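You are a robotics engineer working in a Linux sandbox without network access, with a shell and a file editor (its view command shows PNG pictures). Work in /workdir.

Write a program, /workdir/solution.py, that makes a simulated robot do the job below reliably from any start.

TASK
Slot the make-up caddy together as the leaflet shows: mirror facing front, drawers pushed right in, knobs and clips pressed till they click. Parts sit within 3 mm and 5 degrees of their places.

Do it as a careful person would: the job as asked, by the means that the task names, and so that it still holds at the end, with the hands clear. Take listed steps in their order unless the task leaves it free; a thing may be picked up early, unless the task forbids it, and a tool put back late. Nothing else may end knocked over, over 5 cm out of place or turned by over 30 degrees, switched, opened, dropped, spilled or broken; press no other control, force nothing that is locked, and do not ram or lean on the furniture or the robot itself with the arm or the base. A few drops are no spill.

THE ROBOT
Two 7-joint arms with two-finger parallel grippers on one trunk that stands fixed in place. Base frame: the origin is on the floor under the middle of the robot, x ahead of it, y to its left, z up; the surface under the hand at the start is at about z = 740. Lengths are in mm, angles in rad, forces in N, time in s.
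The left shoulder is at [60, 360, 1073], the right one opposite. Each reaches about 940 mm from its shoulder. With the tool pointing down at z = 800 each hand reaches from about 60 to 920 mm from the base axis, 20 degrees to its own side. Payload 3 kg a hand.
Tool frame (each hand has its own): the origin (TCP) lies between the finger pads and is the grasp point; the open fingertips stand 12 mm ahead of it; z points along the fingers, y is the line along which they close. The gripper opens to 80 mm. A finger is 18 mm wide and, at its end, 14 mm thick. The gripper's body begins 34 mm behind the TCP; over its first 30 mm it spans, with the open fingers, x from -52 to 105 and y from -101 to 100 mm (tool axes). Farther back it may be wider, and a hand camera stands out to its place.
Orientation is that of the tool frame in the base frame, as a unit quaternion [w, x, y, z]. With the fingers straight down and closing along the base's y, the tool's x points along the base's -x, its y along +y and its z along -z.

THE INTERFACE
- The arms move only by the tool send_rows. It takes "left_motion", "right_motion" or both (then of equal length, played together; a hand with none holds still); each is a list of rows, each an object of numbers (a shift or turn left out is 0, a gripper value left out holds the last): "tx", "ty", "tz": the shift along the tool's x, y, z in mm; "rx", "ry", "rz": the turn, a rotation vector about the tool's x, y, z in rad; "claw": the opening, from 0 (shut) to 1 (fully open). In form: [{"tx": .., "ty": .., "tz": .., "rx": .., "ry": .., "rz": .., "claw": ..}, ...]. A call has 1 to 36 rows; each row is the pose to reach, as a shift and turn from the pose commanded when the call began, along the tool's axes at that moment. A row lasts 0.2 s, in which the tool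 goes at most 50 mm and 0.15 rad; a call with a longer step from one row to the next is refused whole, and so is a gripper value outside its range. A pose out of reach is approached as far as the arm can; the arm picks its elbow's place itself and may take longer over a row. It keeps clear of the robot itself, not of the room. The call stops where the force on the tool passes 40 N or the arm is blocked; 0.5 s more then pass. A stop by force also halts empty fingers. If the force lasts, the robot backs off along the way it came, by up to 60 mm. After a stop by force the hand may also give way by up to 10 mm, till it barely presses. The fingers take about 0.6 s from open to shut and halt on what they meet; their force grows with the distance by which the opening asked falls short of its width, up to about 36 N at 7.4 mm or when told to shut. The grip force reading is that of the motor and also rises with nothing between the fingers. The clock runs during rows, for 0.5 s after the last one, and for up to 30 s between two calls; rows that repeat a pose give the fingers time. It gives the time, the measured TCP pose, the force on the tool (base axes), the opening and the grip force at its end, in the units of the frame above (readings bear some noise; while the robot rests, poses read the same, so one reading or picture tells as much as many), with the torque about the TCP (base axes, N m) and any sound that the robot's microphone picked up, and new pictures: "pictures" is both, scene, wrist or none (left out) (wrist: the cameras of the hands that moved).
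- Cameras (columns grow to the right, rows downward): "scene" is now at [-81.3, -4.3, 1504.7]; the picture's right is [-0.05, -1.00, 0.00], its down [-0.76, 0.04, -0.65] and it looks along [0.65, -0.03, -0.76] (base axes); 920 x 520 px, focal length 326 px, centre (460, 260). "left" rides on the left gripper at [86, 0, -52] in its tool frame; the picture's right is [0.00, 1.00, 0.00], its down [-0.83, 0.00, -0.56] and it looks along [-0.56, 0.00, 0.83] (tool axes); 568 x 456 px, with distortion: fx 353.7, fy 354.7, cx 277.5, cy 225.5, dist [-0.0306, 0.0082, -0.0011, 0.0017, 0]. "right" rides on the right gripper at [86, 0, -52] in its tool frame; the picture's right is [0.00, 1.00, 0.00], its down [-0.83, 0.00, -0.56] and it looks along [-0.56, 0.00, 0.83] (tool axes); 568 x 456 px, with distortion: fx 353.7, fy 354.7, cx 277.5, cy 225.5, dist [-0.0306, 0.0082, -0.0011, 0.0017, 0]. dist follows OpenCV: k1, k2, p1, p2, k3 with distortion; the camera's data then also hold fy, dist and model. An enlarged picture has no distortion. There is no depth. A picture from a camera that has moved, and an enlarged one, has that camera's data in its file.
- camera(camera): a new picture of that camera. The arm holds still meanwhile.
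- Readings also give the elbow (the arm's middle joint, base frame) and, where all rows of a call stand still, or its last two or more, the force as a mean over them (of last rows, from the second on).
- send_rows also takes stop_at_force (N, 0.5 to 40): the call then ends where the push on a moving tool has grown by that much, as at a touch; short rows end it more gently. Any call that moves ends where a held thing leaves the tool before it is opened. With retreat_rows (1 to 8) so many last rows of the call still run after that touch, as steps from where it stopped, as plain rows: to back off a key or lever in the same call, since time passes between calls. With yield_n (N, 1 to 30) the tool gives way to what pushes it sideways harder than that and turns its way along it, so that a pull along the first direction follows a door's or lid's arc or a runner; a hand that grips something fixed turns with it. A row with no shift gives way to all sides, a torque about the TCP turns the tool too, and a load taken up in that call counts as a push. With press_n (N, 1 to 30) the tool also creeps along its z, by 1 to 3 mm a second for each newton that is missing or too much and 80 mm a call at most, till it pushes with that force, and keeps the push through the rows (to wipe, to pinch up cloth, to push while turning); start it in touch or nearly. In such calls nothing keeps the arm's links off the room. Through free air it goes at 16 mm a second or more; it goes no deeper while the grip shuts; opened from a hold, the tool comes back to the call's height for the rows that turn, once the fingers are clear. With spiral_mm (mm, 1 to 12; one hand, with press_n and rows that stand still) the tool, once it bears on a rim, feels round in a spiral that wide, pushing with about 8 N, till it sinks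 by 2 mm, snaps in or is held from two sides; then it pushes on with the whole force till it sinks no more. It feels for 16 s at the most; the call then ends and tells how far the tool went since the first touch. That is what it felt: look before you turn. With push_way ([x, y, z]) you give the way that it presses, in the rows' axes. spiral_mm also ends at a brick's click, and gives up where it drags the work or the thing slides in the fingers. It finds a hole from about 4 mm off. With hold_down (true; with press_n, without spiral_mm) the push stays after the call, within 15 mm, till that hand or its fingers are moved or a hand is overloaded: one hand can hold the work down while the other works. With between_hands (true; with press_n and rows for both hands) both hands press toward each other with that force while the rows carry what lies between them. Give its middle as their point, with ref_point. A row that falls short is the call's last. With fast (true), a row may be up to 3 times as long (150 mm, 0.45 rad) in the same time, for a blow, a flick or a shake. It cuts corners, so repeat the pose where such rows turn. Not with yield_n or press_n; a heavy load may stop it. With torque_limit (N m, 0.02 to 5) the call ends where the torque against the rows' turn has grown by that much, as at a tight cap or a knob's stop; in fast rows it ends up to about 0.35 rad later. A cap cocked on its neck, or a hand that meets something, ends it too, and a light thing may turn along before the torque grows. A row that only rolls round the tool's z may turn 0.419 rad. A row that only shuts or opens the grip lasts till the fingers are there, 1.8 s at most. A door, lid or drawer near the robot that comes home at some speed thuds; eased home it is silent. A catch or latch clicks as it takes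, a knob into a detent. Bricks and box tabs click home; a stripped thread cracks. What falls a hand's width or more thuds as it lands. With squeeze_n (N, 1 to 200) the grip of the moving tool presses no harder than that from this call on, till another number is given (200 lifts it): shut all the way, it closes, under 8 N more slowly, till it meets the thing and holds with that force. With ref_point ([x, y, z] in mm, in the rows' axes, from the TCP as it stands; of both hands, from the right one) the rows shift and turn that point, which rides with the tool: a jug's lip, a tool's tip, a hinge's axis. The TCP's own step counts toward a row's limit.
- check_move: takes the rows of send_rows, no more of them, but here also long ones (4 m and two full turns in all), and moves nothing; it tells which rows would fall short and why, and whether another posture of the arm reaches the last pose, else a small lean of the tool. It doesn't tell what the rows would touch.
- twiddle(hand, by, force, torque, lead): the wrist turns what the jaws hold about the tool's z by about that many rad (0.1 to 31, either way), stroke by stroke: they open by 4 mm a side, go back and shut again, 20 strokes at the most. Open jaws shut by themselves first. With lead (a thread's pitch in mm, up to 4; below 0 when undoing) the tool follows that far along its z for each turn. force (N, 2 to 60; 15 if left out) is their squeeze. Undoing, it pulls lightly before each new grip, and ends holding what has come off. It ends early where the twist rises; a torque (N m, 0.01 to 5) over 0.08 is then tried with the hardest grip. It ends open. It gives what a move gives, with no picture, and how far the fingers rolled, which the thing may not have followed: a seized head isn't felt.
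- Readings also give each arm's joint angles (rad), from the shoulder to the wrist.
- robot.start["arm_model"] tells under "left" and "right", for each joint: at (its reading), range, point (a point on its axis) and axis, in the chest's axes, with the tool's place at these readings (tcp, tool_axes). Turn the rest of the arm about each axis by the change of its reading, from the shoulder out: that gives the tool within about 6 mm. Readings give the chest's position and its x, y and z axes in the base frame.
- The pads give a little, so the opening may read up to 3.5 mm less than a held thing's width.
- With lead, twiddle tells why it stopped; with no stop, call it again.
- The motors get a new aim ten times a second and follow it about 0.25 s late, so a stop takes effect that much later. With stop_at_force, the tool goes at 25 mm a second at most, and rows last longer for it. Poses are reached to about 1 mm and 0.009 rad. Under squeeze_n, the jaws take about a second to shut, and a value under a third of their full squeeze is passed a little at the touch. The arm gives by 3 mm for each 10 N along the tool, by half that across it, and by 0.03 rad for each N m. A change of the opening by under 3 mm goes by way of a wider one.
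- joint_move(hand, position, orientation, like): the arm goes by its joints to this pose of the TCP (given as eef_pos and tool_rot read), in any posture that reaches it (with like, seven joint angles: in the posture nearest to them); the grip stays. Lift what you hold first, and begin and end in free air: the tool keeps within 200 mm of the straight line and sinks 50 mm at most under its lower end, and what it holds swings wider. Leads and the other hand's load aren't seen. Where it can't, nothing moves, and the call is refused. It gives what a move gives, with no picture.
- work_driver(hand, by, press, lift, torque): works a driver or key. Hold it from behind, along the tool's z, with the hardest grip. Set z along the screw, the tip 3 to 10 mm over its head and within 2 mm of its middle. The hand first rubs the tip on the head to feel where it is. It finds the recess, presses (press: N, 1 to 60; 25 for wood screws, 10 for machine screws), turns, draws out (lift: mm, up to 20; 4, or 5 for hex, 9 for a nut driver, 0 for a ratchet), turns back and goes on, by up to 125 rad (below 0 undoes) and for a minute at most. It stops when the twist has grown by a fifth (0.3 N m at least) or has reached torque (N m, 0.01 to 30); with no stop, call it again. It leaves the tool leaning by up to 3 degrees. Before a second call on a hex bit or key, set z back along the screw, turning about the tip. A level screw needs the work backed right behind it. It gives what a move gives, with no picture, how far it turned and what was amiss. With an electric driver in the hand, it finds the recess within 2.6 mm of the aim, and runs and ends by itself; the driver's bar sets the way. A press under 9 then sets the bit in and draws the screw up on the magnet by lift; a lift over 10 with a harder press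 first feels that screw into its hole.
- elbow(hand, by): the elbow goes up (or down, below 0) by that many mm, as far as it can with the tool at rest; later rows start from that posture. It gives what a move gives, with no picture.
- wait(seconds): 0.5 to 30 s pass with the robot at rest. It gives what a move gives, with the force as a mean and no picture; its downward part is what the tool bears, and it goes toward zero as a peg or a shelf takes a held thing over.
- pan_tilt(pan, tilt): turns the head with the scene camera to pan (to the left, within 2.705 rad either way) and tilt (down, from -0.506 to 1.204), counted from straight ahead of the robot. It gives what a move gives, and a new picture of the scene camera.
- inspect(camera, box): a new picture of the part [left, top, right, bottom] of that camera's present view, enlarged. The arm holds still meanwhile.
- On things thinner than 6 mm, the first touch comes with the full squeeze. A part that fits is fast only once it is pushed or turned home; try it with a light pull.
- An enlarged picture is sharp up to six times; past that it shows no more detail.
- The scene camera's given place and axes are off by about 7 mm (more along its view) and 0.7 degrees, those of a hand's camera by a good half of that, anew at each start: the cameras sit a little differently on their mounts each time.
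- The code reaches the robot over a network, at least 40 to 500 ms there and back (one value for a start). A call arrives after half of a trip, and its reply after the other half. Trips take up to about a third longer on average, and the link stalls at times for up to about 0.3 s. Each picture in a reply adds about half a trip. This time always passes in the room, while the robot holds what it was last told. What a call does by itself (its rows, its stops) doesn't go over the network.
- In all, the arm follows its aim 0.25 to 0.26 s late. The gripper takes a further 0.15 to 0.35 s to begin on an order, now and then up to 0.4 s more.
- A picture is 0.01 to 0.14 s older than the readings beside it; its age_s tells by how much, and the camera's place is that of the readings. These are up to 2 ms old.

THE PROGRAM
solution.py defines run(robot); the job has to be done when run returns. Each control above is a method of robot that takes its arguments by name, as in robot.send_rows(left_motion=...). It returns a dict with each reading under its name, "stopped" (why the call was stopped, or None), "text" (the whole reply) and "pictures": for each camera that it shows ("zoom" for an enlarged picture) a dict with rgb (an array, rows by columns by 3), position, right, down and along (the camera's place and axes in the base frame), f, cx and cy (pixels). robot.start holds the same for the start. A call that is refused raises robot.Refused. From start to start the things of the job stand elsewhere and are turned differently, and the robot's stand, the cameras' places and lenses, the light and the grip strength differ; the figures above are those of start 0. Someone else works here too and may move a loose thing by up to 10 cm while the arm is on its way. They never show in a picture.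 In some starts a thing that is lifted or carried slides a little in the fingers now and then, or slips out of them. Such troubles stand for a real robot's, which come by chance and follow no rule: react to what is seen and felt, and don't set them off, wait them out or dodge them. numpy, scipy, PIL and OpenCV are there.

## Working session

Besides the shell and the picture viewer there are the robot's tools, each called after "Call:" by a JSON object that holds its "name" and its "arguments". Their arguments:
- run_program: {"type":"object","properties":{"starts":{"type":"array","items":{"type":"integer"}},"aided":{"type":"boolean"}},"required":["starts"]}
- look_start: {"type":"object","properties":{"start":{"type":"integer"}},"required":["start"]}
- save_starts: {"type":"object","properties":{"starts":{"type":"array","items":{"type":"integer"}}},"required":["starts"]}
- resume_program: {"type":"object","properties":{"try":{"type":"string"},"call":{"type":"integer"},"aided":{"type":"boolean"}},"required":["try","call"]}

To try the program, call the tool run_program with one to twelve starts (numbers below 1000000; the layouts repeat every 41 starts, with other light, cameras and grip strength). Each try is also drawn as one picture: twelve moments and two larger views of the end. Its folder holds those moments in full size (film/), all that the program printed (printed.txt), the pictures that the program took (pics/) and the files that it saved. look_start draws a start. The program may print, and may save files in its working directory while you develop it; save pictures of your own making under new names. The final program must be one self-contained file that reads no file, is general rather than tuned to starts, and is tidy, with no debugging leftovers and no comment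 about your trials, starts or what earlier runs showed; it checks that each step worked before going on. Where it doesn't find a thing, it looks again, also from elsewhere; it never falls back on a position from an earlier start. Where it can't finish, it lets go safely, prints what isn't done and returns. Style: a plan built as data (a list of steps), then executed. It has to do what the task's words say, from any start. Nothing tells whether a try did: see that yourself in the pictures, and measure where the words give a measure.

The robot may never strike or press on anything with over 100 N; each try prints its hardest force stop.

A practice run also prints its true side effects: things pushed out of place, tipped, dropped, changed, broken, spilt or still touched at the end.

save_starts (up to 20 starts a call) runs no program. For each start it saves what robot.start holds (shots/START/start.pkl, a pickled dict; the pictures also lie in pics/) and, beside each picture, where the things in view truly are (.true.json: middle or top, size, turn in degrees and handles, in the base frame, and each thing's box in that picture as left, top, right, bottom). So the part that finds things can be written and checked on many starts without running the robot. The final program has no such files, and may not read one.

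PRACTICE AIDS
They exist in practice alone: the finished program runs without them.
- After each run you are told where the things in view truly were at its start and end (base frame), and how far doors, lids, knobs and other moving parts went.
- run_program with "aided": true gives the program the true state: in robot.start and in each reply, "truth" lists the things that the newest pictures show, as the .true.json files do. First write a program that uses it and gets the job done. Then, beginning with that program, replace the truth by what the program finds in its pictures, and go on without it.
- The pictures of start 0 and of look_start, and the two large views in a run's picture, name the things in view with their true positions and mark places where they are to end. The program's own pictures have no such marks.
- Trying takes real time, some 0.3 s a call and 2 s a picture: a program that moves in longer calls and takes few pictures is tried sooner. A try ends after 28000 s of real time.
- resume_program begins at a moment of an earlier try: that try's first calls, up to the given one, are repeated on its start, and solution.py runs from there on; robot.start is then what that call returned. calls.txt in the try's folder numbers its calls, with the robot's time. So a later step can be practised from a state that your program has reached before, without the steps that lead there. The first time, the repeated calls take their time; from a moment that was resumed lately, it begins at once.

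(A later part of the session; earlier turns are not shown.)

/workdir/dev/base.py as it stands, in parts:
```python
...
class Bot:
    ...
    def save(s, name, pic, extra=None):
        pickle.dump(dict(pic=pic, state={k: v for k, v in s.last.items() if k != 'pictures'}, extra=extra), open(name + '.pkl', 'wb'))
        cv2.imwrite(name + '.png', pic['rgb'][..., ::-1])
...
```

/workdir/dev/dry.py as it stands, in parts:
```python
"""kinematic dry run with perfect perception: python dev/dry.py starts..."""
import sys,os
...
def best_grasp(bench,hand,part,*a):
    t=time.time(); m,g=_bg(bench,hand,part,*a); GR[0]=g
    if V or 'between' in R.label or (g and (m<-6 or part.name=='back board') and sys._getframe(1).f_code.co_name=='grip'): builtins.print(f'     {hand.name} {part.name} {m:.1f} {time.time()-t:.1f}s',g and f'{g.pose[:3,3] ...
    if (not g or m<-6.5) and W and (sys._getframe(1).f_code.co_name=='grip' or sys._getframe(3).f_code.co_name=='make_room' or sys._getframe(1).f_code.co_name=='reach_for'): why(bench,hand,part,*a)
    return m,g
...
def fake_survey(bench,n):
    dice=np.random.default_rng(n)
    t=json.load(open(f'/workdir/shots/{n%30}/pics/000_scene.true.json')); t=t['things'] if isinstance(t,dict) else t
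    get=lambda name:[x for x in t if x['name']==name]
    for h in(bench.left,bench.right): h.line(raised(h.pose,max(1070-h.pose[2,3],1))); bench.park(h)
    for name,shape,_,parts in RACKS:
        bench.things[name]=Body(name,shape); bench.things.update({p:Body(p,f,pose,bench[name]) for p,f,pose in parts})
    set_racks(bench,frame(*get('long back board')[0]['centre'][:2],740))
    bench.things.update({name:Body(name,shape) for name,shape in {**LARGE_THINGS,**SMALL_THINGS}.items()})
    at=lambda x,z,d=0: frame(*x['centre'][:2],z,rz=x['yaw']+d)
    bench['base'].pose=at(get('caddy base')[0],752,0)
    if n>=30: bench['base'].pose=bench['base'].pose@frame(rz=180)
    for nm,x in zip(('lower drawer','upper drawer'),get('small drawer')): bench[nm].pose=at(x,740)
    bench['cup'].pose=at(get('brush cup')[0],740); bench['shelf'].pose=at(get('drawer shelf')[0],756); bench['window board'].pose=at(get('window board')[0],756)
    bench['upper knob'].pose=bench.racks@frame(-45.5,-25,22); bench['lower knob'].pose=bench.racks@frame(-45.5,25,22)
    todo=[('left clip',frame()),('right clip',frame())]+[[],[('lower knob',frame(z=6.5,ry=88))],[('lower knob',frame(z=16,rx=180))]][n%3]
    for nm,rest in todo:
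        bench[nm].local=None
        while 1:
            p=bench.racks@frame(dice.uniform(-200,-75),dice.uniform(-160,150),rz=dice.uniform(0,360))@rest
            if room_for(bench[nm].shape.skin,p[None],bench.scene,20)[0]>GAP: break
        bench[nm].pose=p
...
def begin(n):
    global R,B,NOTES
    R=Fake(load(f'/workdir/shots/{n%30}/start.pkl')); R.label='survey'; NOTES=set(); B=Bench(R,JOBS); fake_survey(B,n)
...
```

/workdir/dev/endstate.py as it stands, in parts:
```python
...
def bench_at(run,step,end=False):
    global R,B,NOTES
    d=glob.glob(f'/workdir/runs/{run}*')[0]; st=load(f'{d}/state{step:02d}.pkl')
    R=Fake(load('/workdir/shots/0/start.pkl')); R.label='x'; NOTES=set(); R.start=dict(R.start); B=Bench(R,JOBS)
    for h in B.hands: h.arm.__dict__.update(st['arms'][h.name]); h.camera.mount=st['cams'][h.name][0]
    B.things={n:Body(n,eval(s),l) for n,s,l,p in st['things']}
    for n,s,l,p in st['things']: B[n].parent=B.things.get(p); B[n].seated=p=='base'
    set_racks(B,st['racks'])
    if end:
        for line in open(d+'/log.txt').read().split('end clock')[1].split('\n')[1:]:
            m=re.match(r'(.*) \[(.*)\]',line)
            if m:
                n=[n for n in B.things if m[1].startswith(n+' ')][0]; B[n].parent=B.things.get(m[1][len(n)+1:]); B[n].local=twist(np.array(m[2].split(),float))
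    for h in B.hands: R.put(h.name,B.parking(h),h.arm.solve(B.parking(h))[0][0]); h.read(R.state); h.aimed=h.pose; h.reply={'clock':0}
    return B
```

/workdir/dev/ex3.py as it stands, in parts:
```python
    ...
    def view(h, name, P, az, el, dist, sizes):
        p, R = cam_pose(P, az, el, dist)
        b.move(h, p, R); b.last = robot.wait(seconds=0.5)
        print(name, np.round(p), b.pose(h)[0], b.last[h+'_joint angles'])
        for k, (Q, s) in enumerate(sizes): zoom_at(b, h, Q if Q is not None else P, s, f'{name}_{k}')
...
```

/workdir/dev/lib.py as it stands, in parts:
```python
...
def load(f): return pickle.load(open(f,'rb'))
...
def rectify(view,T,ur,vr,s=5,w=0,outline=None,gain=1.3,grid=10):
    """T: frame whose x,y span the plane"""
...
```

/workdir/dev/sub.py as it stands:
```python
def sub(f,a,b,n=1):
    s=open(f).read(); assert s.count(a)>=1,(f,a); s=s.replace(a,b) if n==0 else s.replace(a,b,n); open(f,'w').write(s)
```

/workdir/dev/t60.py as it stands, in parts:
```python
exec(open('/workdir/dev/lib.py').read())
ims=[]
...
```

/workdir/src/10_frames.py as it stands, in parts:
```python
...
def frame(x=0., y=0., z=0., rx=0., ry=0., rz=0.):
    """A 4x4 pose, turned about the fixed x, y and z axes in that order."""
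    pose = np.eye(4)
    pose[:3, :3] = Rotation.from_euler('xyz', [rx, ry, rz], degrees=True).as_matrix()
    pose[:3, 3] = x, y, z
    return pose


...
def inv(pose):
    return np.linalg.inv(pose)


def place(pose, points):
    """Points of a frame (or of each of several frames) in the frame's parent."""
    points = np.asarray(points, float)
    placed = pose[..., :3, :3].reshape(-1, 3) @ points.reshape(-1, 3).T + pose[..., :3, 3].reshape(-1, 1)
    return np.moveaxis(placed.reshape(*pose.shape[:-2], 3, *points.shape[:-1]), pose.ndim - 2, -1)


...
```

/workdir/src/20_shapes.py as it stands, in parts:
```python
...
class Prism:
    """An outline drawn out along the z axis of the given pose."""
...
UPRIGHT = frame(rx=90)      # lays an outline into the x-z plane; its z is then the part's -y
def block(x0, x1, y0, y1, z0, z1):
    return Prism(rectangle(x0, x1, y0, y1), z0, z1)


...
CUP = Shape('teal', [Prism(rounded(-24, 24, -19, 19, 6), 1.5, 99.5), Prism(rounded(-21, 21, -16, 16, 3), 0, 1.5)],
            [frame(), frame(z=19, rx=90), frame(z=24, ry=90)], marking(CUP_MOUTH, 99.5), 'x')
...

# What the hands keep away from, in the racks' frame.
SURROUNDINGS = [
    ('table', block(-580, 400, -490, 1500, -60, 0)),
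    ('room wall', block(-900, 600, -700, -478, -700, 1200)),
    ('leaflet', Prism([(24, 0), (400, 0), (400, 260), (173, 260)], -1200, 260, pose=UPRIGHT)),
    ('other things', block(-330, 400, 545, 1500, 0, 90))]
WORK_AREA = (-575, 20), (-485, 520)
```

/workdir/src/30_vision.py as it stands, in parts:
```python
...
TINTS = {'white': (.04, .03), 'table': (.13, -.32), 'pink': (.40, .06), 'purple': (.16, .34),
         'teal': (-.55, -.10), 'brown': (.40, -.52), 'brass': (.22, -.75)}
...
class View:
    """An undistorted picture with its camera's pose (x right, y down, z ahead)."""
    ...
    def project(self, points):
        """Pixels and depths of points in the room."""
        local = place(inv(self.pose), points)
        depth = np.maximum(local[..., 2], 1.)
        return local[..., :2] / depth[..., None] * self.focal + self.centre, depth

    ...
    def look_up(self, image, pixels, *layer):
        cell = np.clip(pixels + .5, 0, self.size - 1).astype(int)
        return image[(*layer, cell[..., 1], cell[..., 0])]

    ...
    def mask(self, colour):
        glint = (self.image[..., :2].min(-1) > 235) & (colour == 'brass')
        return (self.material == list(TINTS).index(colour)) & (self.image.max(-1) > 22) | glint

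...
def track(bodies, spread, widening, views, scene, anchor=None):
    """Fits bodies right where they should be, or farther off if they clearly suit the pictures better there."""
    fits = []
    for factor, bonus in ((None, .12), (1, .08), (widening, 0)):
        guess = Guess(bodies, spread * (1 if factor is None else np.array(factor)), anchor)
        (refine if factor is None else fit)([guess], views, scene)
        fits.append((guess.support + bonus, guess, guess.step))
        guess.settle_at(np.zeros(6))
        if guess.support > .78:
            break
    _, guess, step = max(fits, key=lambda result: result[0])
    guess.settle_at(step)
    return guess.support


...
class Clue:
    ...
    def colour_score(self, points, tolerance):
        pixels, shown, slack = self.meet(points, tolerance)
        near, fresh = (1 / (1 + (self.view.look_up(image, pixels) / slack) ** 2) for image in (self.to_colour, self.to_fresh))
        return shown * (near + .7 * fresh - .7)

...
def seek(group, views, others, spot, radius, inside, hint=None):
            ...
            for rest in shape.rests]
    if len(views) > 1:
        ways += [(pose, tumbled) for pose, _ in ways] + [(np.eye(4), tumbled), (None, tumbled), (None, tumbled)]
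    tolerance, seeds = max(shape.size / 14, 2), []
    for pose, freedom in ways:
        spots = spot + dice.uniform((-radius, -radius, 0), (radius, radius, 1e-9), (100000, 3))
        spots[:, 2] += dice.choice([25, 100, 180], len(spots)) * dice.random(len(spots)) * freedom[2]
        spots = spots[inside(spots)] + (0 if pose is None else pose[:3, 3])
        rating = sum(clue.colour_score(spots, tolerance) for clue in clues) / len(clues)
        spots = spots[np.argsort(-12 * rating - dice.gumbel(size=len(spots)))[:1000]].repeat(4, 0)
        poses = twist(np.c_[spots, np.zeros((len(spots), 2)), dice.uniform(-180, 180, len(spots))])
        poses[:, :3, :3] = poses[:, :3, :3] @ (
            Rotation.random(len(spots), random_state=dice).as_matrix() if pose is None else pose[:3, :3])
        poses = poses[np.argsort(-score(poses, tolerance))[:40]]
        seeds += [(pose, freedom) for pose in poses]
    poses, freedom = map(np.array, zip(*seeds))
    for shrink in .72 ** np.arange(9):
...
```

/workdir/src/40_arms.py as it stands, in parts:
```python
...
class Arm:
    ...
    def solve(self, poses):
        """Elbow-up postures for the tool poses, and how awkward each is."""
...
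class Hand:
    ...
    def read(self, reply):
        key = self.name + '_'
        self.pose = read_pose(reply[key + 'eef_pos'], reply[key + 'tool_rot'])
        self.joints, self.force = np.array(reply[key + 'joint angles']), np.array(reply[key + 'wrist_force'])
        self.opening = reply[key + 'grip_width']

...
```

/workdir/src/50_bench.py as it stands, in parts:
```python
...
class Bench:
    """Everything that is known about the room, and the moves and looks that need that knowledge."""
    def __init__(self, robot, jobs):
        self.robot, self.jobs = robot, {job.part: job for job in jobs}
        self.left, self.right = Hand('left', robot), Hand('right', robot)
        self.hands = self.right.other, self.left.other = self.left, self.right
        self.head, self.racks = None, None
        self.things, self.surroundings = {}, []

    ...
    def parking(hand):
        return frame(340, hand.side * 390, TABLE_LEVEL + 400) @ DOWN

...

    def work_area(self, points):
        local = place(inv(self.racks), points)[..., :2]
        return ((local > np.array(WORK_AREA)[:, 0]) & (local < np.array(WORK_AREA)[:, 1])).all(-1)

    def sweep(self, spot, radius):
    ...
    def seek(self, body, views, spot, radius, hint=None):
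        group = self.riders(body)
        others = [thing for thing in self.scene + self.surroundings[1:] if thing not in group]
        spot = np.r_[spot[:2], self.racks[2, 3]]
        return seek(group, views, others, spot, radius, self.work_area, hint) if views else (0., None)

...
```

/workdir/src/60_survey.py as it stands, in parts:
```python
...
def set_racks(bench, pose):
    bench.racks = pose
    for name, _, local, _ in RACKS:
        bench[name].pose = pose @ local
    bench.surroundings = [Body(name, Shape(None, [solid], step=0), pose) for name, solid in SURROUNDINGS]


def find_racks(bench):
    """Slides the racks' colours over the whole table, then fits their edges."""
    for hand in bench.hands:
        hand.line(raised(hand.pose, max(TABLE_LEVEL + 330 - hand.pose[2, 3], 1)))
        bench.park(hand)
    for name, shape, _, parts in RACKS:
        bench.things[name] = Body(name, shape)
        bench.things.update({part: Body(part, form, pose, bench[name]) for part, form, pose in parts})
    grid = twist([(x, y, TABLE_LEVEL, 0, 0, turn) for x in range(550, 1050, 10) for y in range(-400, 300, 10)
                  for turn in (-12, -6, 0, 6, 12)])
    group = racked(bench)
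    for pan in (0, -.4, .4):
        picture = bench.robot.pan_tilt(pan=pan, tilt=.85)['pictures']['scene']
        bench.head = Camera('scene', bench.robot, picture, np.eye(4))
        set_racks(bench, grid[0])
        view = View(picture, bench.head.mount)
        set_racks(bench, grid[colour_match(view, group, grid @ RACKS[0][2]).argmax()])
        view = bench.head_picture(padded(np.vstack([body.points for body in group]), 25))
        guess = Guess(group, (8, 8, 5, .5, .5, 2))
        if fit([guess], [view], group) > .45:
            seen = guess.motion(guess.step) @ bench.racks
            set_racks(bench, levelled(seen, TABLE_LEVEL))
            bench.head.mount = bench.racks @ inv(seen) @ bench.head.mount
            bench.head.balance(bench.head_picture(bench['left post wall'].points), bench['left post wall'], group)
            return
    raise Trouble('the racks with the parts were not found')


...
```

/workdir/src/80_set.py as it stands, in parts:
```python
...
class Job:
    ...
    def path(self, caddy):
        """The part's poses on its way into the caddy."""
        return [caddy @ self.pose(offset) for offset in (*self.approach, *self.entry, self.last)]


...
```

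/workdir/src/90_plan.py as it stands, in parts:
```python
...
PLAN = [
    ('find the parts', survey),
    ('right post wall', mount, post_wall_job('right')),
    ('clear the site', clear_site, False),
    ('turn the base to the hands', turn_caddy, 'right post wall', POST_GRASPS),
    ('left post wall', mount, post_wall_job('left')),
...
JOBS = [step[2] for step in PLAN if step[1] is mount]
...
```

View /tmp/l.png

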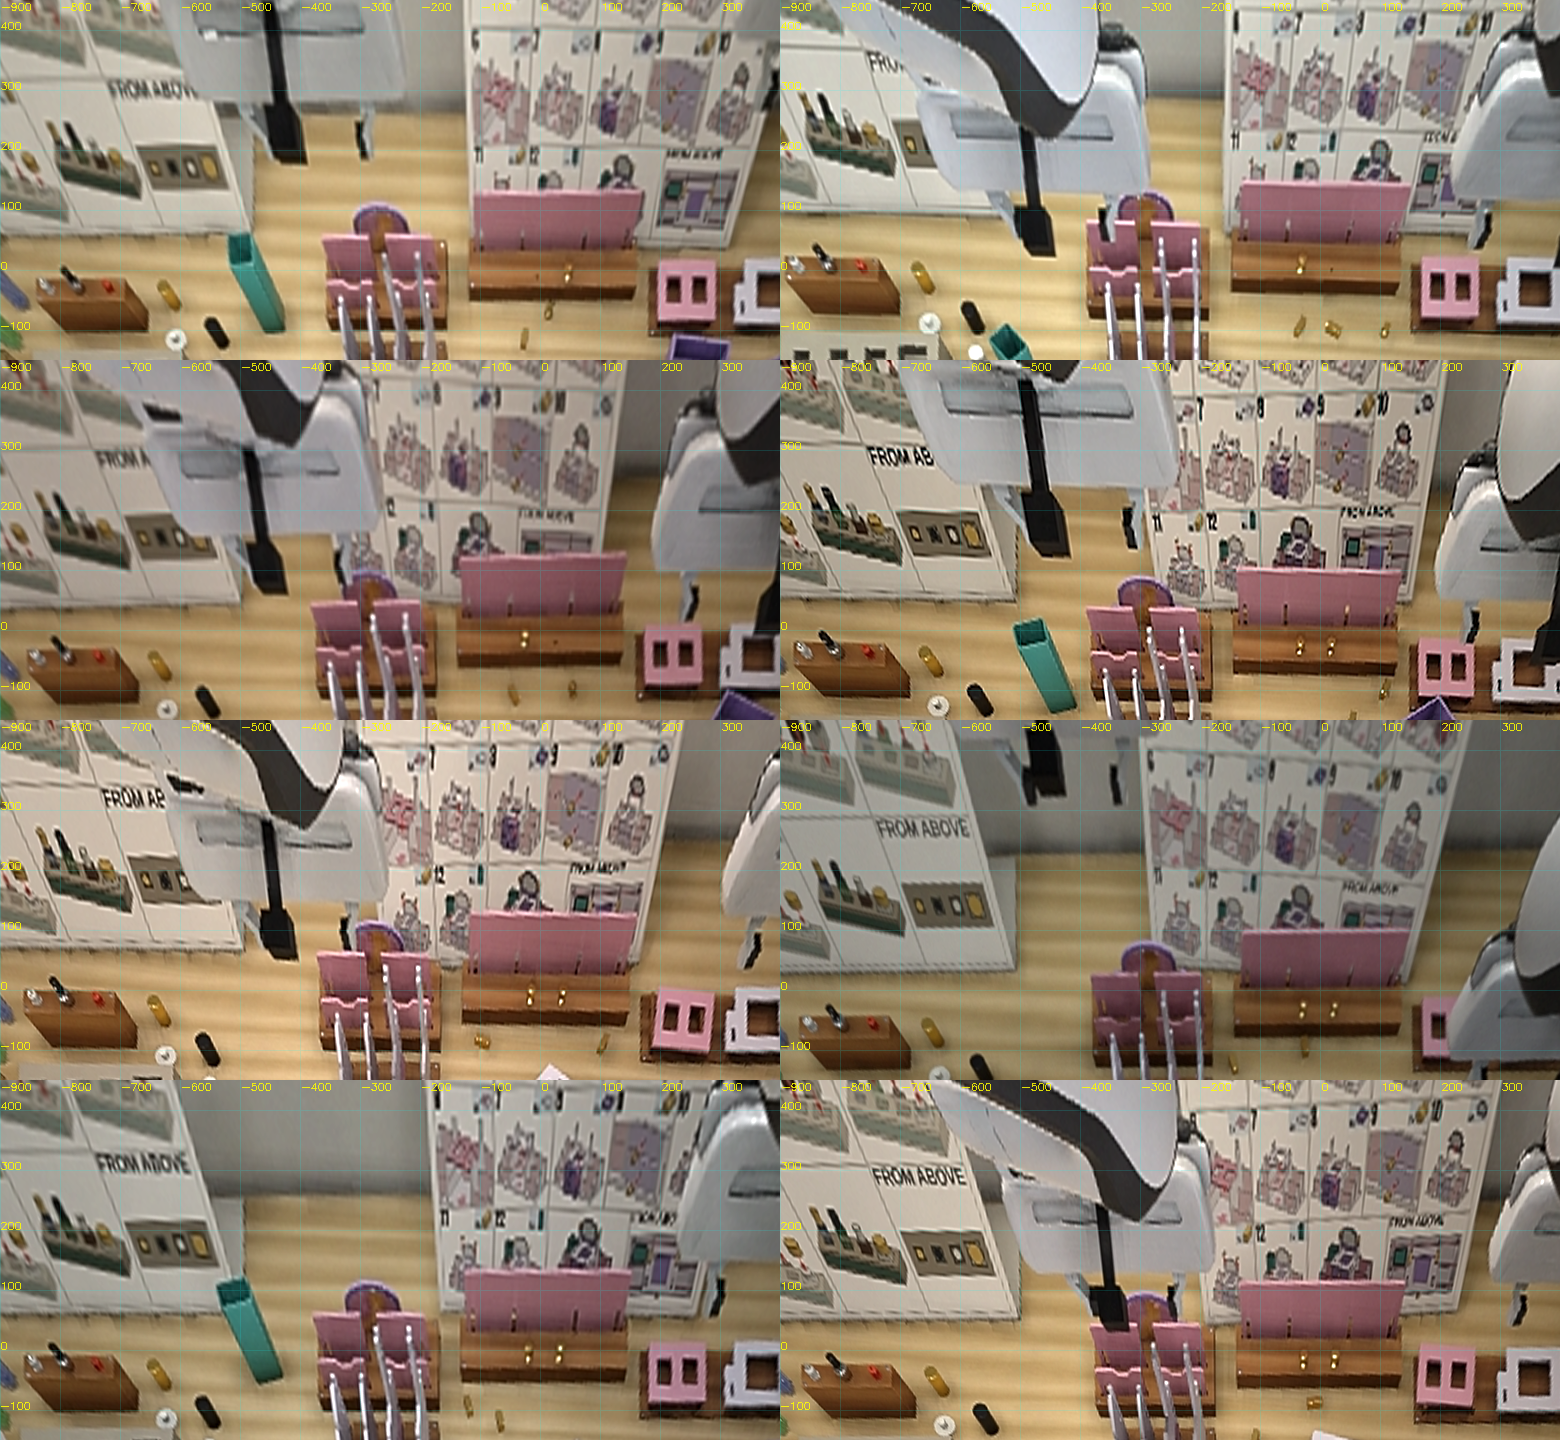

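View /tmp/l2.png

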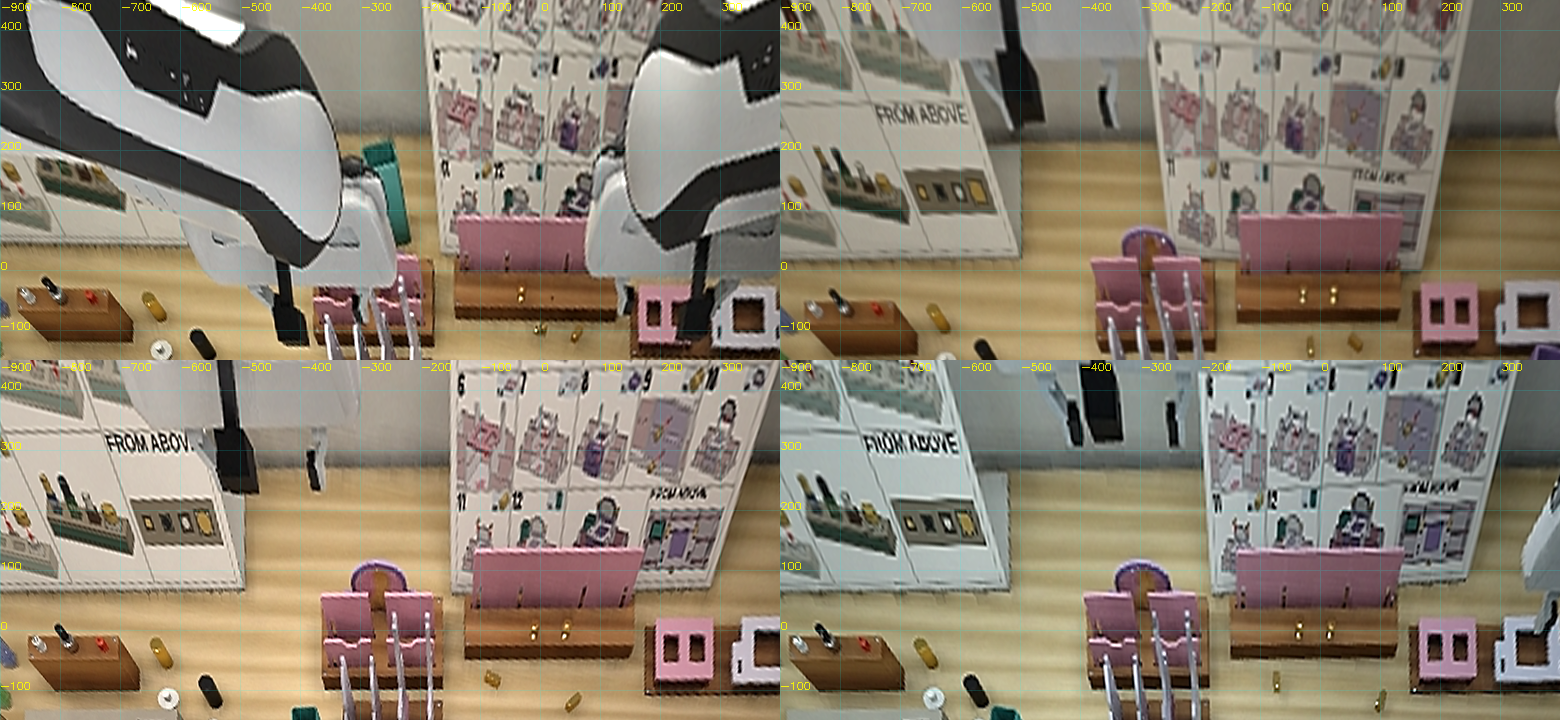

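```bash
cd /workdir && sed -n 1,125p src/30_vision.py; ls runs/040_start33/pics | sort -n | head -12 | tr '\n' ' '; cat runs/040_start33/pics/$(ls runs/040_start33/pics | sort -n | grep scene.json | tail -1)
```

```text
# ---------------------------------------------------------------------- seeing

# log(red / green) and log(blue / green) of each material
TINTS = {'white': (.04, .03), 'table': (.13, -.32), 'pink': (.40, .06), 'purple': (.16, .34),
         'teal': (-.55, -.10), 'brown': (.40, -.52), 'brass': (.22, -.75)}
DIRECTIONS = 8
VIEW_PLAY = (.25, .25, .25, .04, .04, .04)


class View:
    """An undistorted picture with its camera's pose (x right, y down, z ahead)."""

    def __init__(self, picture, pose, screens=(), cast=(0, 0)):
        self.pose, self.screens = pose, screens
        self.focal, self.centre = picture['f'], np.array([picture['cx'], picture['cy']])
        self.rgb = picture['rgb']
        self.image = cv2.GaussianBlur(self.rgb.astype(np.float32), (0, 0), .9)
        self.size = np.array(self.image.shape[1::-1])
        logs = np.log(self.image + 2)
        self.tint = logs[..., [0, 2]] - logs[..., [1]] - np.float32(cast)
        self.material = np.argmin([((self.tint - np.float32(t)) ** 2).sum(-1) for t in TINTS.values()], 0)
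        self.edge_maps = {}

    def project(self, points):
        """Pixels and depths of points in the room."""
        local = place(inv(self.pose), points)
        depth = np.maximum(local[..., 2], 1.)
        return local[..., :2] / depth[..., None] * self.focal + self.centre, depth

    def holds(self, pixels, border=4):
        return ((pixels >= border) & (pixels < self.size - border)).all(-1)

    def look_up(self, image, pixels, *layer):
        cell = np.clip(pixels + .5, 0, self.size - 1).astype(int)
        return image[(*layer, cell[..., 1], cell[..., 0])]

    def on_level(self, pixels, z):
        """Where the rays through the pixels meet the level z."""
        flat = (np.asarray(pixels, float) - self.centre) / self.focal
        rays = np.concatenate([flat, np.ones_like(flat[..., :1])], -1) @ self.pose[:3, :3].T
        return self.pose[:3, 3] + rays * (z - self.pose[2, 3]) / np.minimum(rays[..., 2:], -1e-3)

    def mask(self, colour):
        glint = (self.image[..., :2].min(-1) > 235) & (colour == 'brass')
        return (self.material == list(TINTS).index(colour)) & (self.image.max(-1) > 22) | glint

    def edge_map(self, colour):
        """For each direction, how many pixels it is to the next such edge beside that colour."""
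        if colour not in self.edge_maps:
            logs = np.log(self.image + 25)
            dx, dy = (np.int16(cv2.Sobel(logs, cv2.CV_32F, *d) * 250) for d in ((1, 0), (0, 1)))
            edges = (cv2.Canny(dx, dy, 22, 45, L2gradient=True) > 0) & (
                cv2.dilate(np.uint8(self.mask(colour)), np.ones((7, 7))) > 0)
            dx, dy = np.float32(dx), np.float32(dy)
            across = np.arctan2(2 * (dx * dy).sum(-1), (dx * dx - dy * dy).sum(-1)) / (2 * np.pi) * DIRECTIONS
            off = [abs((across - k + DIRECTIONS / 2) % DIRECTIONS - DIRECTIONS / 2) for k in range(DIRECTIONS)]
            self.edge_maps[colour] = np.stack([
                cv2.distanceTransform(np.uint8(~(edges & (o < 1))), cv2.DIST_L2, 3) for o in off])
        return self.edge_maps[colour]

    def across(self, points, directions):
        """Pixels, depths, and the normals in the picture, of edge samples."""
        pixels, depth = self.project(points)
        along = unit(self.project(points + directions * .1)[0] - pixels)
        return pixels, depth, along[:, ::-1] * [-1, 1]

    def nearest_edge(self, pixels, normals, reach):
        """How far along its normal each pixel's likeliest edge is, and how clear it is (0 to 1)."""
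        steps = np.arange(-np.ceil(reach) - 1.5, np.ceil(reach) + 1.6, .5)
        profile = 0
        for aside in (-1.5, 0, 1.5):
            at = np.float32((pixels + aside * normals[:, ::-1] * [1, -1])[:, None] + steps[:, None] * normals[:, None])
            profile = profile + cv2.remap(self.image, at, None, cv2.INTER_CUBIC, borderMode=cv2.BORDER_REPLICATE) / 3
        slope = np.linalg.norm(profile[:, 2:] - profile[:, :-2], axis=2)
        slope /= .02 * profile.mean((1, 2))[:, None] + 1.2
        before, here, after, steps = slope[:, :-2], slope[:, 1:-1], slope[:, 2:], steps[2:-2]
        clear = here ** 2 / (here ** 2 + 1) * ((here >= before) & (here >= after) & (here > .5))
        best = (np.arange(len(pixels)), (clear * here ** .25 * np.exp(-(steps / reach) ** 2)).argmax(1))
        bend = np.minimum(before[best] - 2 * here[best] + after[best], -1e-6)
        return steps[best[1]] + .25 * np.clip((before[best] - after[best]) / bend, -2, 2), clear[best]

    def unhidden(self, points, scene):
        seen = self.holds(self.project(points)[0])
        return seen & ~hidden_from(self.pose[:3, 3], points, [*scene, *self.screens], seen)

    def edges_of(self, bodies, scene):
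        """Places and directions of the bodies' edges that the picture should show."""
        found = []
        for body in bodies:
            table, pose = body.shape.edges, body.pose
            sight = unit(place(inv(pose), self.pose[:3, 3]) - table[:, :3])
            least, most = np.sort([(table[:, k:k + 3] * sight).sum(1) for k in (6, 9)], 0)
            shown = np.where(table[:, 12] > 0, most > .18, (most > 0) & (least <= 0))
            shown &= ((least > 0) | (table[:, 13] == 0)) & (abs((table[:, 3:6] * sight).sum(1)) < .95)
            found.append(np.c_[place(pose, table[shown, :3]), table[shown, 3:6] @ pose[:3, :3].T])
        found = np.vstack(found)
        found = found[self.unhidden(found[:, :3], scene)]
        return found[:, :3], found[:, 3:]

    def skin_of(self, bodies, scene):
        """Points on the bodies that the picture should show, and the number of each one's material."""
        points = [body.points for body in bodies]
        kinds = np.repeat([list(TINTS).index(body.shape.colour) for body in bodies], [len(p) for p in points])
        seen = self.unhidden(np.vstack(points), scene)
        return np.vstack(points)[seen], kinds[seen]


def hidden_from(eye, points, bodies, asked=True):
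    hidden = np.zeros(len(points), bool)
    for body in bodies:
        rest, back = np.flatnonzero(asked & ~hidden), inv(body.pose)
        if len(rest):
            hidden[rest] = body.shape.screening(place(back, points[rest]), place(back, eye)) > 0
    return hidden


class Guess:
    """Bodies that move as one with the first, and how far off (mm, degrees) they may be along an anchor's axes."""

    def __init__(self, bodies, spread, anchor=None):
        self.bodies, self.spread = bodies, np.array(spread, float)
        self.anchor = frame(*bodies[0].middle) if anchor is None else anchor
        self.first = [body.pose for body in bodies]
000_left.json 000_left.png 000_right.json 000_right.png 000_scene.json 000_scene.png 006_scene.json 006_scene.png 007_zoom.json 007_zoom.png 008_zoom.json 008_zoom.png {"position": [-80.5, -0.1, 1505.7], "right": [-0.0005, -1.0, 0.0], "down": [-0.7521, 0.0004, -0.6591], "along": [0.6591, -0.0003, -0.7521], "f": 328.9, "cx": 460.0, "cy": 260.0, "age_s": 0.047}
```

```bash
cd /workdir && grep -n "class Camera" -A 48 src/*.py | cut -d- -f3- ; python - <<'E'
exec(open('dev/sub.py').read())
sub('src/20_shapes.py',"""# What the hands keep away from, in the racks' frame.
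SURROUNDINGS = [
    ('table', block(-580, 400, -490, 1500, -60, 0)),
    ('room wall', block(-900, 600, -700, -478, -700, 1200)),
    ('leaflet', Prism([(24, 0), (400, 0), (400, 260), (173, 260)], -1200, 260, pose=UPRIGHT)),
    ('other things', block(-330, 400, 545, 1500, 0, 90))]
WORK_AREA = (-575, 20), (-485, 520)
""","""# In the racks' frame: the table before the leaflets, and the most of it that can be bare between them.
WORK_AREA = (-575, 20), (-485, 520)
NOOK = (20, 240), (100, 490)
EASEL = [(24, 0), (400, 0), (400, 260), (173, 260)]


def surroundings(nook):
    \"\"\"What the hands keep away from, in the racks' frame.\"\"\"
    (_, back), (right, left) = nook
    return {'table': block(-580, 400, -490, 1500, -60, 0),
            'room wall': block(-900, 600, -700, -478, -700, 1200),
            'back wall': block(back, 400, right, left, 0, 260),
            'leaflet': Prism(EASEL, -right, 260, pose=UPRIGHT),
            'other leaflet': Prism(EASEL, -1200, -left, pose=UPRIGHT),
            'other things': block(-330, 400, 545, 1500, 0, 90)}
""")
sub('src/50_bench.py',"""        self.head, self.racks = None, None
""","""        self.head, self.racks, self.nook = None, None, NOOK
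""")
sub('src/50_bench.py',"""    def work_area(self, points):
        local = place(inv(self.racks), points)[..., :2]
        return ((local > np.array(WORK_AREA)[:, 0]) & (local < np.array(WORK_AREA)[:, 1])).all(-1)
""","""    def work_area(self, points, area=WORK_AREA):
        local, (low, high) = place(inv(self.racks), points)[..., :2], np.transpose(area)
        return ((local >= low) & (local < high)).all(-1)

    def search_area(self, points):
        return self.work_area(points) | self.work_area(points, self.nook)
""")
sub('src/50_bench.py',"radius, self.work_area, hint)","radius, self.search_area, hint)")
sub('src/60_survey.py',"for name, solid in SURROUNDINGS]","for name, solid in surroundings(bench.nook).items()]")
sub('src/60_survey.py',"""def find_racks(bench):
""","""def measure_nook(bench, view):
    \"\"\"The leaflet can stand more to the left or right; it ends where the bare table shows behind the racks.\"\"\"
    depth, (right, left) = NOOK
    strip = np.array([[(x, y, 0) for x in range(130, 210, 5)] for y in range(right, left, 5)])
    tints = view.look_up(view.tint, view.project(place(bench.racks, strip))[0])
    wood = np.median(tints[-28:], (0, 1))
    bare = (np.linalg.norm(tints - wood, axis=2) < .3 * np.linalg.norm(wood - TINTS['white'])).mean(1) > .8
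    bench.nook = depth, (min([left, *strip[bare, 0, 1] + 5]), left)
    set_racks(bench, bench.racks)


def find_racks(bench):
""")
sub('src/60_survey.py',"""bench['left post wall'], group)
            return
""","""bench['left post wall'], group)
            return measure_nook(bench, View(picture, bench.head.mount, cast=bench.head.cast))
""")
sub('src/30_vision.py',"""        rating = sum(clue.colour_score(spots""","""        if not len(spots):
            return 0., None
        rating = sum(clue.colour_score(spots""")
E
grep -n SURROUNDINGS dev/*.py src/*.py
cat > dev/t61.py <<'E'
exec(open('/workdir/dev/lib.py').read())
import os
class Stop(Exception): pass
def pic(f):
    p=json.load(open(f[:-4]+'.json')); p['rgb']=cv2.imread(f)[...,::-1].copy(); return p
ims=[];seen={}
for d in sorted(glob.glob('/workdir/runs/0*_start*'),reverse=True):
    n=int(d.split('start')[1])
    fs=sorted(glob.glob(d+'/pics/0[01]*.png'))
    sc=[f for f in fs if 'scene' in f and '000_' not in f]
    if not sc or n%41 in seen or not os.path.exists(d+'/printed.txt') or int(os.path.basename(d)[:3])<15: continue
    seen[n%41]=1
    zs=[f for f in fs if 'zoom' in f]
    class Rb:
        start=load('/workdir/shots/0/start.pkl')
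        class Refused(Exception): pass
        def pan_tilt(s,**k): return {'pictures':{'scene':pic(sc[0])}}
        def inspect(s,**k): return {'pictures':{'zoom':pic(zs.pop(0))}}
    B=Bench(Rb(),JOBS); B.park=lambda h: None
    for h in B.hands: h.line=lambda *a: None; h.pose=B.parking(h); h.joints=h.arm.solve(h.pose)[0][0]
    try: find_racks(B)
    except Exception as e: print(d,e); continue
    print(os.path.basename(d),B.racks[:2,3],B.nook[1],flush=True)
    v=View(pic(sc[0]),B.head.mount)
    (a,b),(c,e)=B.nook
    im=rectify(v,B.racks@frame(rz=-90),(-560,-40),(-20,290),s=.6,grid=0,outline=[np.array([(-c,a),(-c,b),(-e,b),(-e,a)])],gain=1.1)
    cv2.putText(im,str(n),(3,14),0,.5,(0,0,255),1); ims.append(im)
while len(ims)%5: ims.append(ims[0]*0)
cv2.imwrite('/tmp/l.png',np.vstack([np.hstack(ims[i:i+5]) for i in range(0,len(ims),5)]))
E
time python dev/t61.py
```

```text
src/40_arms.py:254:class Camera:
    """A camera, and its pose on whatever carries it."""

    def __init__(self, name, robot, picture, carrier):
        self.name, self.robot, self.cast = name, robot, np.zeros(2)
        self.mount = inv(carrier) @ aim(picture['position'], picture['along'], picture['down'])
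        self.focal, self.centre = picture['f'], np.array([picture['cx'], picture['cy']])
        self.size = np.array(picture['rgb'].shape[1::-1])

    def faces(self, carrier, point):
        x, y, z = place(inv(carrier @ self.mount), point)
        return np.hypot(x, y) < .5 * z < 250

    def picture(self, carrier, points, screens):
        """An enlarged picture of the region that holds the points."""
        local = place(inv(carrier @ self.mount), points)
        pixels = local[:, :2] / np.maximum(local[:, 2:], 10) * self.focal + self.centre
        low, high = np.clip([pixels.min(0) - 10, pixels.max(0) + 10], 0, self.size)
        extent = self.size * np.clip(((high - low) / self.size).max(), 1 / 6, 1)
        corner = np.clip((low + high - extent) / 2, 0, self.size - extent)
        reply = self.robot.inspect(camera=self.name, box=[int(round(v)) for v in (*corner, *(corner + extent))])
        return View(reply['pictures']['zoom'], carrier @ self.mount, screens, self.cast)

    def balance(self, view, white, scene):
        """Learns the camera's colour cast from a white body."""
        tints = view.look_up(view.tint, view.project(view.skin_of([white], scene)[0])[0])
        self.cast = self.cast + np.clip(np.median(tints, 0) - TINTS['white'], -.1, .1)
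dev/lev.py:4:    if s is None: return Body(n,Shape(None,[dict(SURROUNDINGS)[n]],step=0),p) if n in dict(SURROUNDINGS) else None
040_start39 [788.67 -83.39] (np.int64(350), 490)
040_start38 [ 799.17 -110.59] (np.int64(185), 490)
040_start37 [ 786.88 -177.7 ] (np.int64(145), 490)
040_start36 [ 794.6  -183.16] (np.int64(170), 490)
040_start35 [825.17 -72.47] (np.int64(270), 490)
040_start34 [786.43 -70.36] (np.int64(350), 490)
040_start33 [778.33 -74.78] (np.int64(175), 490)
040_start32 [852.13 -60.84] (np.int64(195), 490)
040_start31 [794.87 -70.96] (np.int64(210), 490)
040_start30 [844.67 -79.18] (np.int64(190), 490)
039_start69 [ 784.86 -177.11] (np.int64(240), 490)
039_start68 [786.15 -81.91] (np.int64(200), 490)
038_start67 [802.99 -75.54] (np.int64(280), 490)
038_start65 [791.66 -75.47] (np.int64(260), 490)
038_start64 [772.96 -75.26] (np.int64(180), 490)
037_start63 [ 779.44 -121.8 ] (np.int64(220), 490)
037_start62 [846.52 -79.74] (np.int64(205), 490)
037_start61 [ 841.51 -135.23] (np.int64(295), 490)
037_start60 [ 807.49 -179.9 ] (np.int64(140), 490)
037_start59 [788.99 -73.17] (np.int64(290), 490)
037_start58 [790.1  -68.57] (np.int64(180), 490)
037_start57 [803.52 -73.71] (np.int64(285), 490)
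037_start56 [810.44 -73.31] (np.int64(200), 490)
real	0m30.498s
user	0m34.931s
sys	0m1.547s
```

View /tmp/l.png

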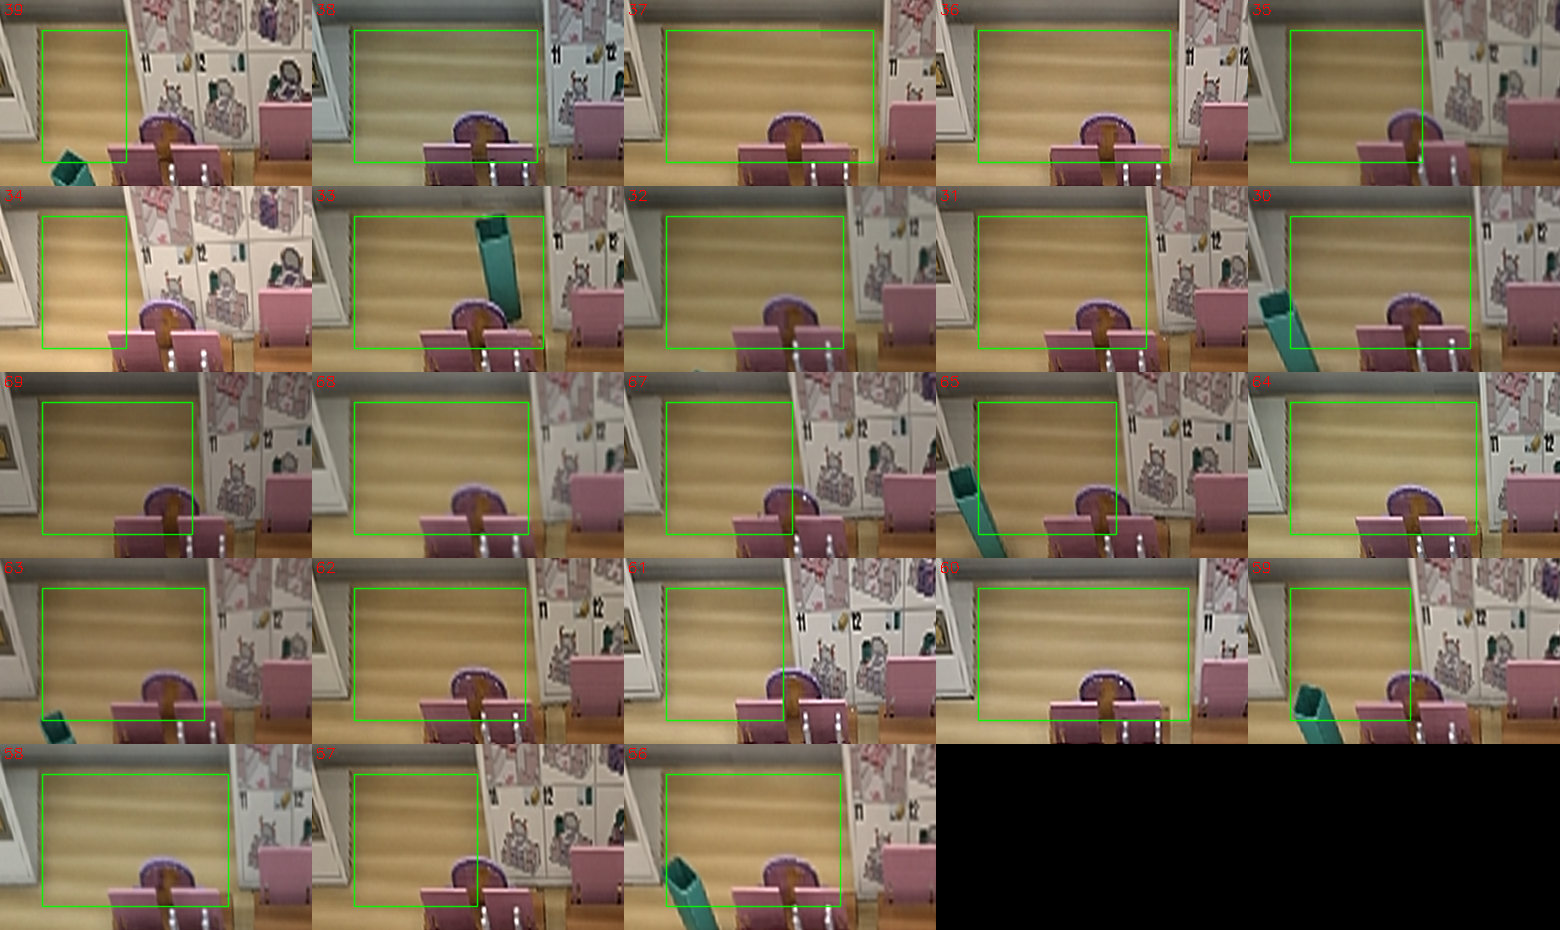

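```bash
cd /workdir && python - <<'E'
exec(open('dev/sub.py').read())
sub('src/60_survey.py',"""    tints = view.look_up(view.tint, view.project(place(bench.racks, strip))[0])
    wood = np.median(tints[-28:], (0, 1))
""","""    pixels = view.project(place(bench.racks, strip))[0]
    tints = view.look_up(view.tint, pixels)
    wood = np.median(tints[(strip[..., 1] > left - 130) & ~view.look_up(view.mask(CUP.colour), pixels)], 0)
""")
sub('dev/dry.py',"n%30","n%40",0)
sub('dev/dry.py',"if n>=30:","if n>=40:")
sub('dev/dry.py',"    set_racks(bench,frame(*get(","    bench.nook=NOOK[0],({39:350,38:185,37:145,36:170,35:270,34:350,33:175,32:195,31:210,30:190,28:240,27:200,26:280,24:260,23:180,22:220,21:205,20:295,19:140,18:290,17:180,16:285,15:200}.get(n%40,140+n*15%210),490)\n    set_racks(bench,frame(*get(")
sub('dev/dry.py',"part.name=='back board')","part.name in('mirror','cup'))")
E
cat > dev/t62.py <<'E'
import sys; sys.argv=sys.argv[:1]
exec(open('/workdir/dev/dry.py').read())
for n,x,y,yaw in [(33,78,236,-75),(33,78,236,0),(33,78,236,40),(33,60,215,-40),(33,120,300,10),(33,50,420,70),(30,55,440,105),(30,50,260,0),(33,160,260,-75)]:
    begin(n); t0=time.time()
    B['base'].pose=frame(488,-51,752)
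    for j in JOBS:
        if j.part!='cup': B[j.part].parent=B['base']; B[j.part].local=j.home; B[j.part].clicked=True
    B['cup'].pose=B.racks@frame(x,y,rz=yaw)
    label,action,*args=PLAN[24]; R.label=label
    builtins.print('==',n,x,y,yaw,B['cup'].middle)
    try: action(B,*args); builtins.print('   ok',f'{time.time()-t0:.0f}s',flush=True)
    except Trouble as e: builtins.print('   TROUBLE',e,flush=True)
E
(timeout 280 python dev/t62.py > /tmp/a.txt 2>&1 &) ; timeout 280 python dev/dry.py 33 35 37 > /tmp/b.txt 2>&1; cat /tmp/a.txt /tmp/b.txt
```

```text
== 33 78 236 -75 [871.   161.   789.75]
     left cup -1.8 0.2s [ -7.    0.  100.5] z [ 0.57  0.   -0.82] x [ 0.82 -0.    0.57] turn 0 lean 0
   ok 2s
== 33 78 236 0 [871.   161.   789.75]
     left cup -2.8 0.2s [ -7.    0.  100.5] z [ 0.42  0.   -0.91] x [-0.91  0.   -0.42] turn 0 lean 0
   ok 3s
== 33 78 236 40 [871.   161.   789.75]
     left cup -2.8 0.1s [ 0.  0. 96.] z [-0.   -0.34 -0.94] x [ 0.    0.94 -0.34] turn 0 lean 0
     aside cup : cup [871.   161.   789.75] -> [430.   320.   789.75] True 1s
     left cup -1.8 0.3s [ -7.    0.  100.5] z [ 0.57  0.   -0.82] x [ 0.82 -0.    0.57] turn 180 lean 0
   ok 3s
== 33 60 215 -40 [853.   140.   789.75]
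     left cup -2.8 0.2s [ -7.    0.  100.5] z [ 0.42  0.   -0.91] x [-0.91  0.   -0.42] turn 0 lean 0
   ok 3s
== 33 120 300 10 [913.   225.   789.75]
     left cup -2.1 0.2s [ -7.    0.  100.5] z [ 0.57  0.   -0.82] x [ 0.82 -0.    0.57] turn 0 lean 0
   ok 2s
== 33 50 420 70 [843.   345.   789.75]
     left cup -1.8 0.2s [ -7.    0.  100.5] z [ 0.57  0.   -0.82] x [ 0.82 -0.    0.57] turn 0 lean 0
   ok 2s
== 30 55 440 105 [898.   365.   789.75]
     left cup -3.6 0.1s [ 0.  0. 96.] z [-0.   -0.34 -0.94] x [-0.   -0.94  0.34] turn 0 lean 0
     aside cup : cup [898.   365.   789.75] -> [450.   320.   789.75] True 1s
     left cup -1.8 0.2s [ -7.    0.  100.5] z [ 0.57  0.   -0.82] x [ 0.82 -0.    0.57] turn 0 lean 0
   ok 3s
== 30 50 260 0 [893.   185.   789.75]
     left cup -2.8 0.2s [ -7.    0.  100.5] z [ 0.42  0.   -0.91] x [-0.91  0.   -0.42] turn 0 lean 0
   ok 3s
== 33 160 260 -75 [953.   185.   789.75]
     aside cup : cup [953.   185.   789.75] -> [953.   185.   789.75] False 0s
   TROUBLE the cup lies where the fingers do not get at it
== start 33
     left left clip -8.4 2.2s [ 0.    0.   16.29] z [-0.05 -0.25 -0.97] x [-0.2  -0.95  0.26] turn 0 lean 0
     aside clear the site : left clip [648.46 -58.77 746.25] -> [430.   320.   746.25] True 9s
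     left right divider -7.0 0.1s [ 1.5  0.  64. ] z [-0.34  0.   -0.94] x [ 0.94 -0.   -0.34] turn 0 lean 0
     aside upper drawer : upper drawer [ 546.  -446.   758.5] -> [ 450.  -380.   758.5] True 1s
     left mirror -1.5 0.2s [ 0.  0. 73.] z [ 0.26  0.   -0.97] x [-0.97  0.   -0.26] turn 0 lean 3
     left cup -1.8 0.2s [ -7.    0.  100.5] z [ 0.57  0.   -0.82] x [ 0.82 -0.    0.57] turn 0 lean 0
     shelf view right 34 [  -0. -287.  278.]
     right shelf -4.5 0.2s [ 29.   -60.23   1.39] z [ 0.    0.71 -0.71] x [0.   0.71 0.71] turn 0 lean 0
   site [485.   -64.99  -0.  ] calls 599 68s
== start 35
     left right clip -6.2 1.4s [-2.63  1.44 16.29] z [ 0.23 -0.12 -0.97] x [-0.85  0.46 -0.26] turn 0 lean 0
     aside clear the site : right clip [756.05  17.01 746.25] -> [410.   240.   746.25] True 41s
     aside clear the site : lower knob [ 648.45 -226.05  751.  ] -> [ 670.   -228.79  746.67] True 21s
     right back board -7.7 1.0s [70.  0. 82.] z [-0.26  0.   -0.97] x [-0.97  0.    0.26] turn 0 lean 3
     aside window board : upper drawer [ 644.  -456.   758.5] -> [ 430.  -380.   758.5] True 3s
     aside lower drawer : lower drawer [ 556.  -287.   758.5] -> [ 630.  -380.   758.5] True 1s
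     left mirror -1.9 0.2s [ 0.  0. 73.] z [ 0.5   0.   -0.87] x [ 0.87 -0.    0.5 ] turn 0 lean 3
   ! right clip : right near other arm 8
     left cup -1.8 0.2s [ -7.    0.  100.5] z [ 0.57  0.   -0.82] x [ 0.82 -0.    0.57] turn 0 lean 0
     shelf view right 34 [   0. -287.  278.]
     right shelf -4.5 0.2s [ 29.   -60.23   1.39] z [ 0.    0.71 -0.71] x [0.   0.71 0.71] turn 0 lean 0
   site [485.   -64.99   0.  ] calls 651 124s
== start 37
     aside upper drawer : upper drawer [ 536.  -334.   758.5] -> [ 450.  -380.   758.5] True 1s
     left mirror -0.4 0.1s [ 0.  0. 73.] z [ 0.  0. -1.] x [-1.  0. -0.] turn 0 lean 0
     left cup -1.6 0.3s [ -7.    0.  100.5] z [ 0.57  0.   -0.82] x [ 0.82 -0.    0.57] turn 0 lean 0
     shelf view right 34 [  -0. -287.  278.]
     right shelf -4.5 0.2s [ 29.   -60.23   1.39] z [ 0.    0.71 -0.71] x [0.   0.71 0.71] turn 0 lean 0
   site [485.   -94.99  -0.  ] calls 578 62s
```

```bash
cd /workdir && ls runs | sed 's/.*start//' | sort -n | uniq | tr '\n' ' '; cat > dev/ends.py <<'E'
import sys,glob,os
from PIL import Image,ImageDraw
run=sys.argv[1]; starts=sys.argv[2:]
W=Image.new('RGB',(1560,420*len(starts)))
for r,n in enumerate(starts):
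    fs=sorted(glob.glob(f'/workdir/runs/{run}_start{n}/pics/*.png'),key=lambda f:int(os.path.basename(f).split('_')[0]))[-3:]
    for i,f in enumerate(fs):
        im=Image.open(f).convert('RGB').rotate(180); im=im.point(lambda v:min(255,int(v*1.25))); im.thumbnail((520,420)); ImageDraw.Draw(im).text((3,3),n+' '+os.path.basename(f),fill=(255,255,0)); W.paste(im,(520*i,420*r))
W.save(f'/tmp/ends_{starts[0]}.png')
E
python dev/ends.py 040 30 31 32 34; python dev/ends.py 040 35 36 37 38 39
```

```text
0 1 2 3 4 5 6 7 8 9 10 11 12 13 14 15 16 17 18 19 20 21 22 23 24 25 26 27 28 29 30 31 32 33 34 35 36 37 38 39 41 42 43 44 45 46 47 48 49 50 51 52 53 54 55 56 57 58 59 60 61 62 63 64 65 66 67 68 69 
```

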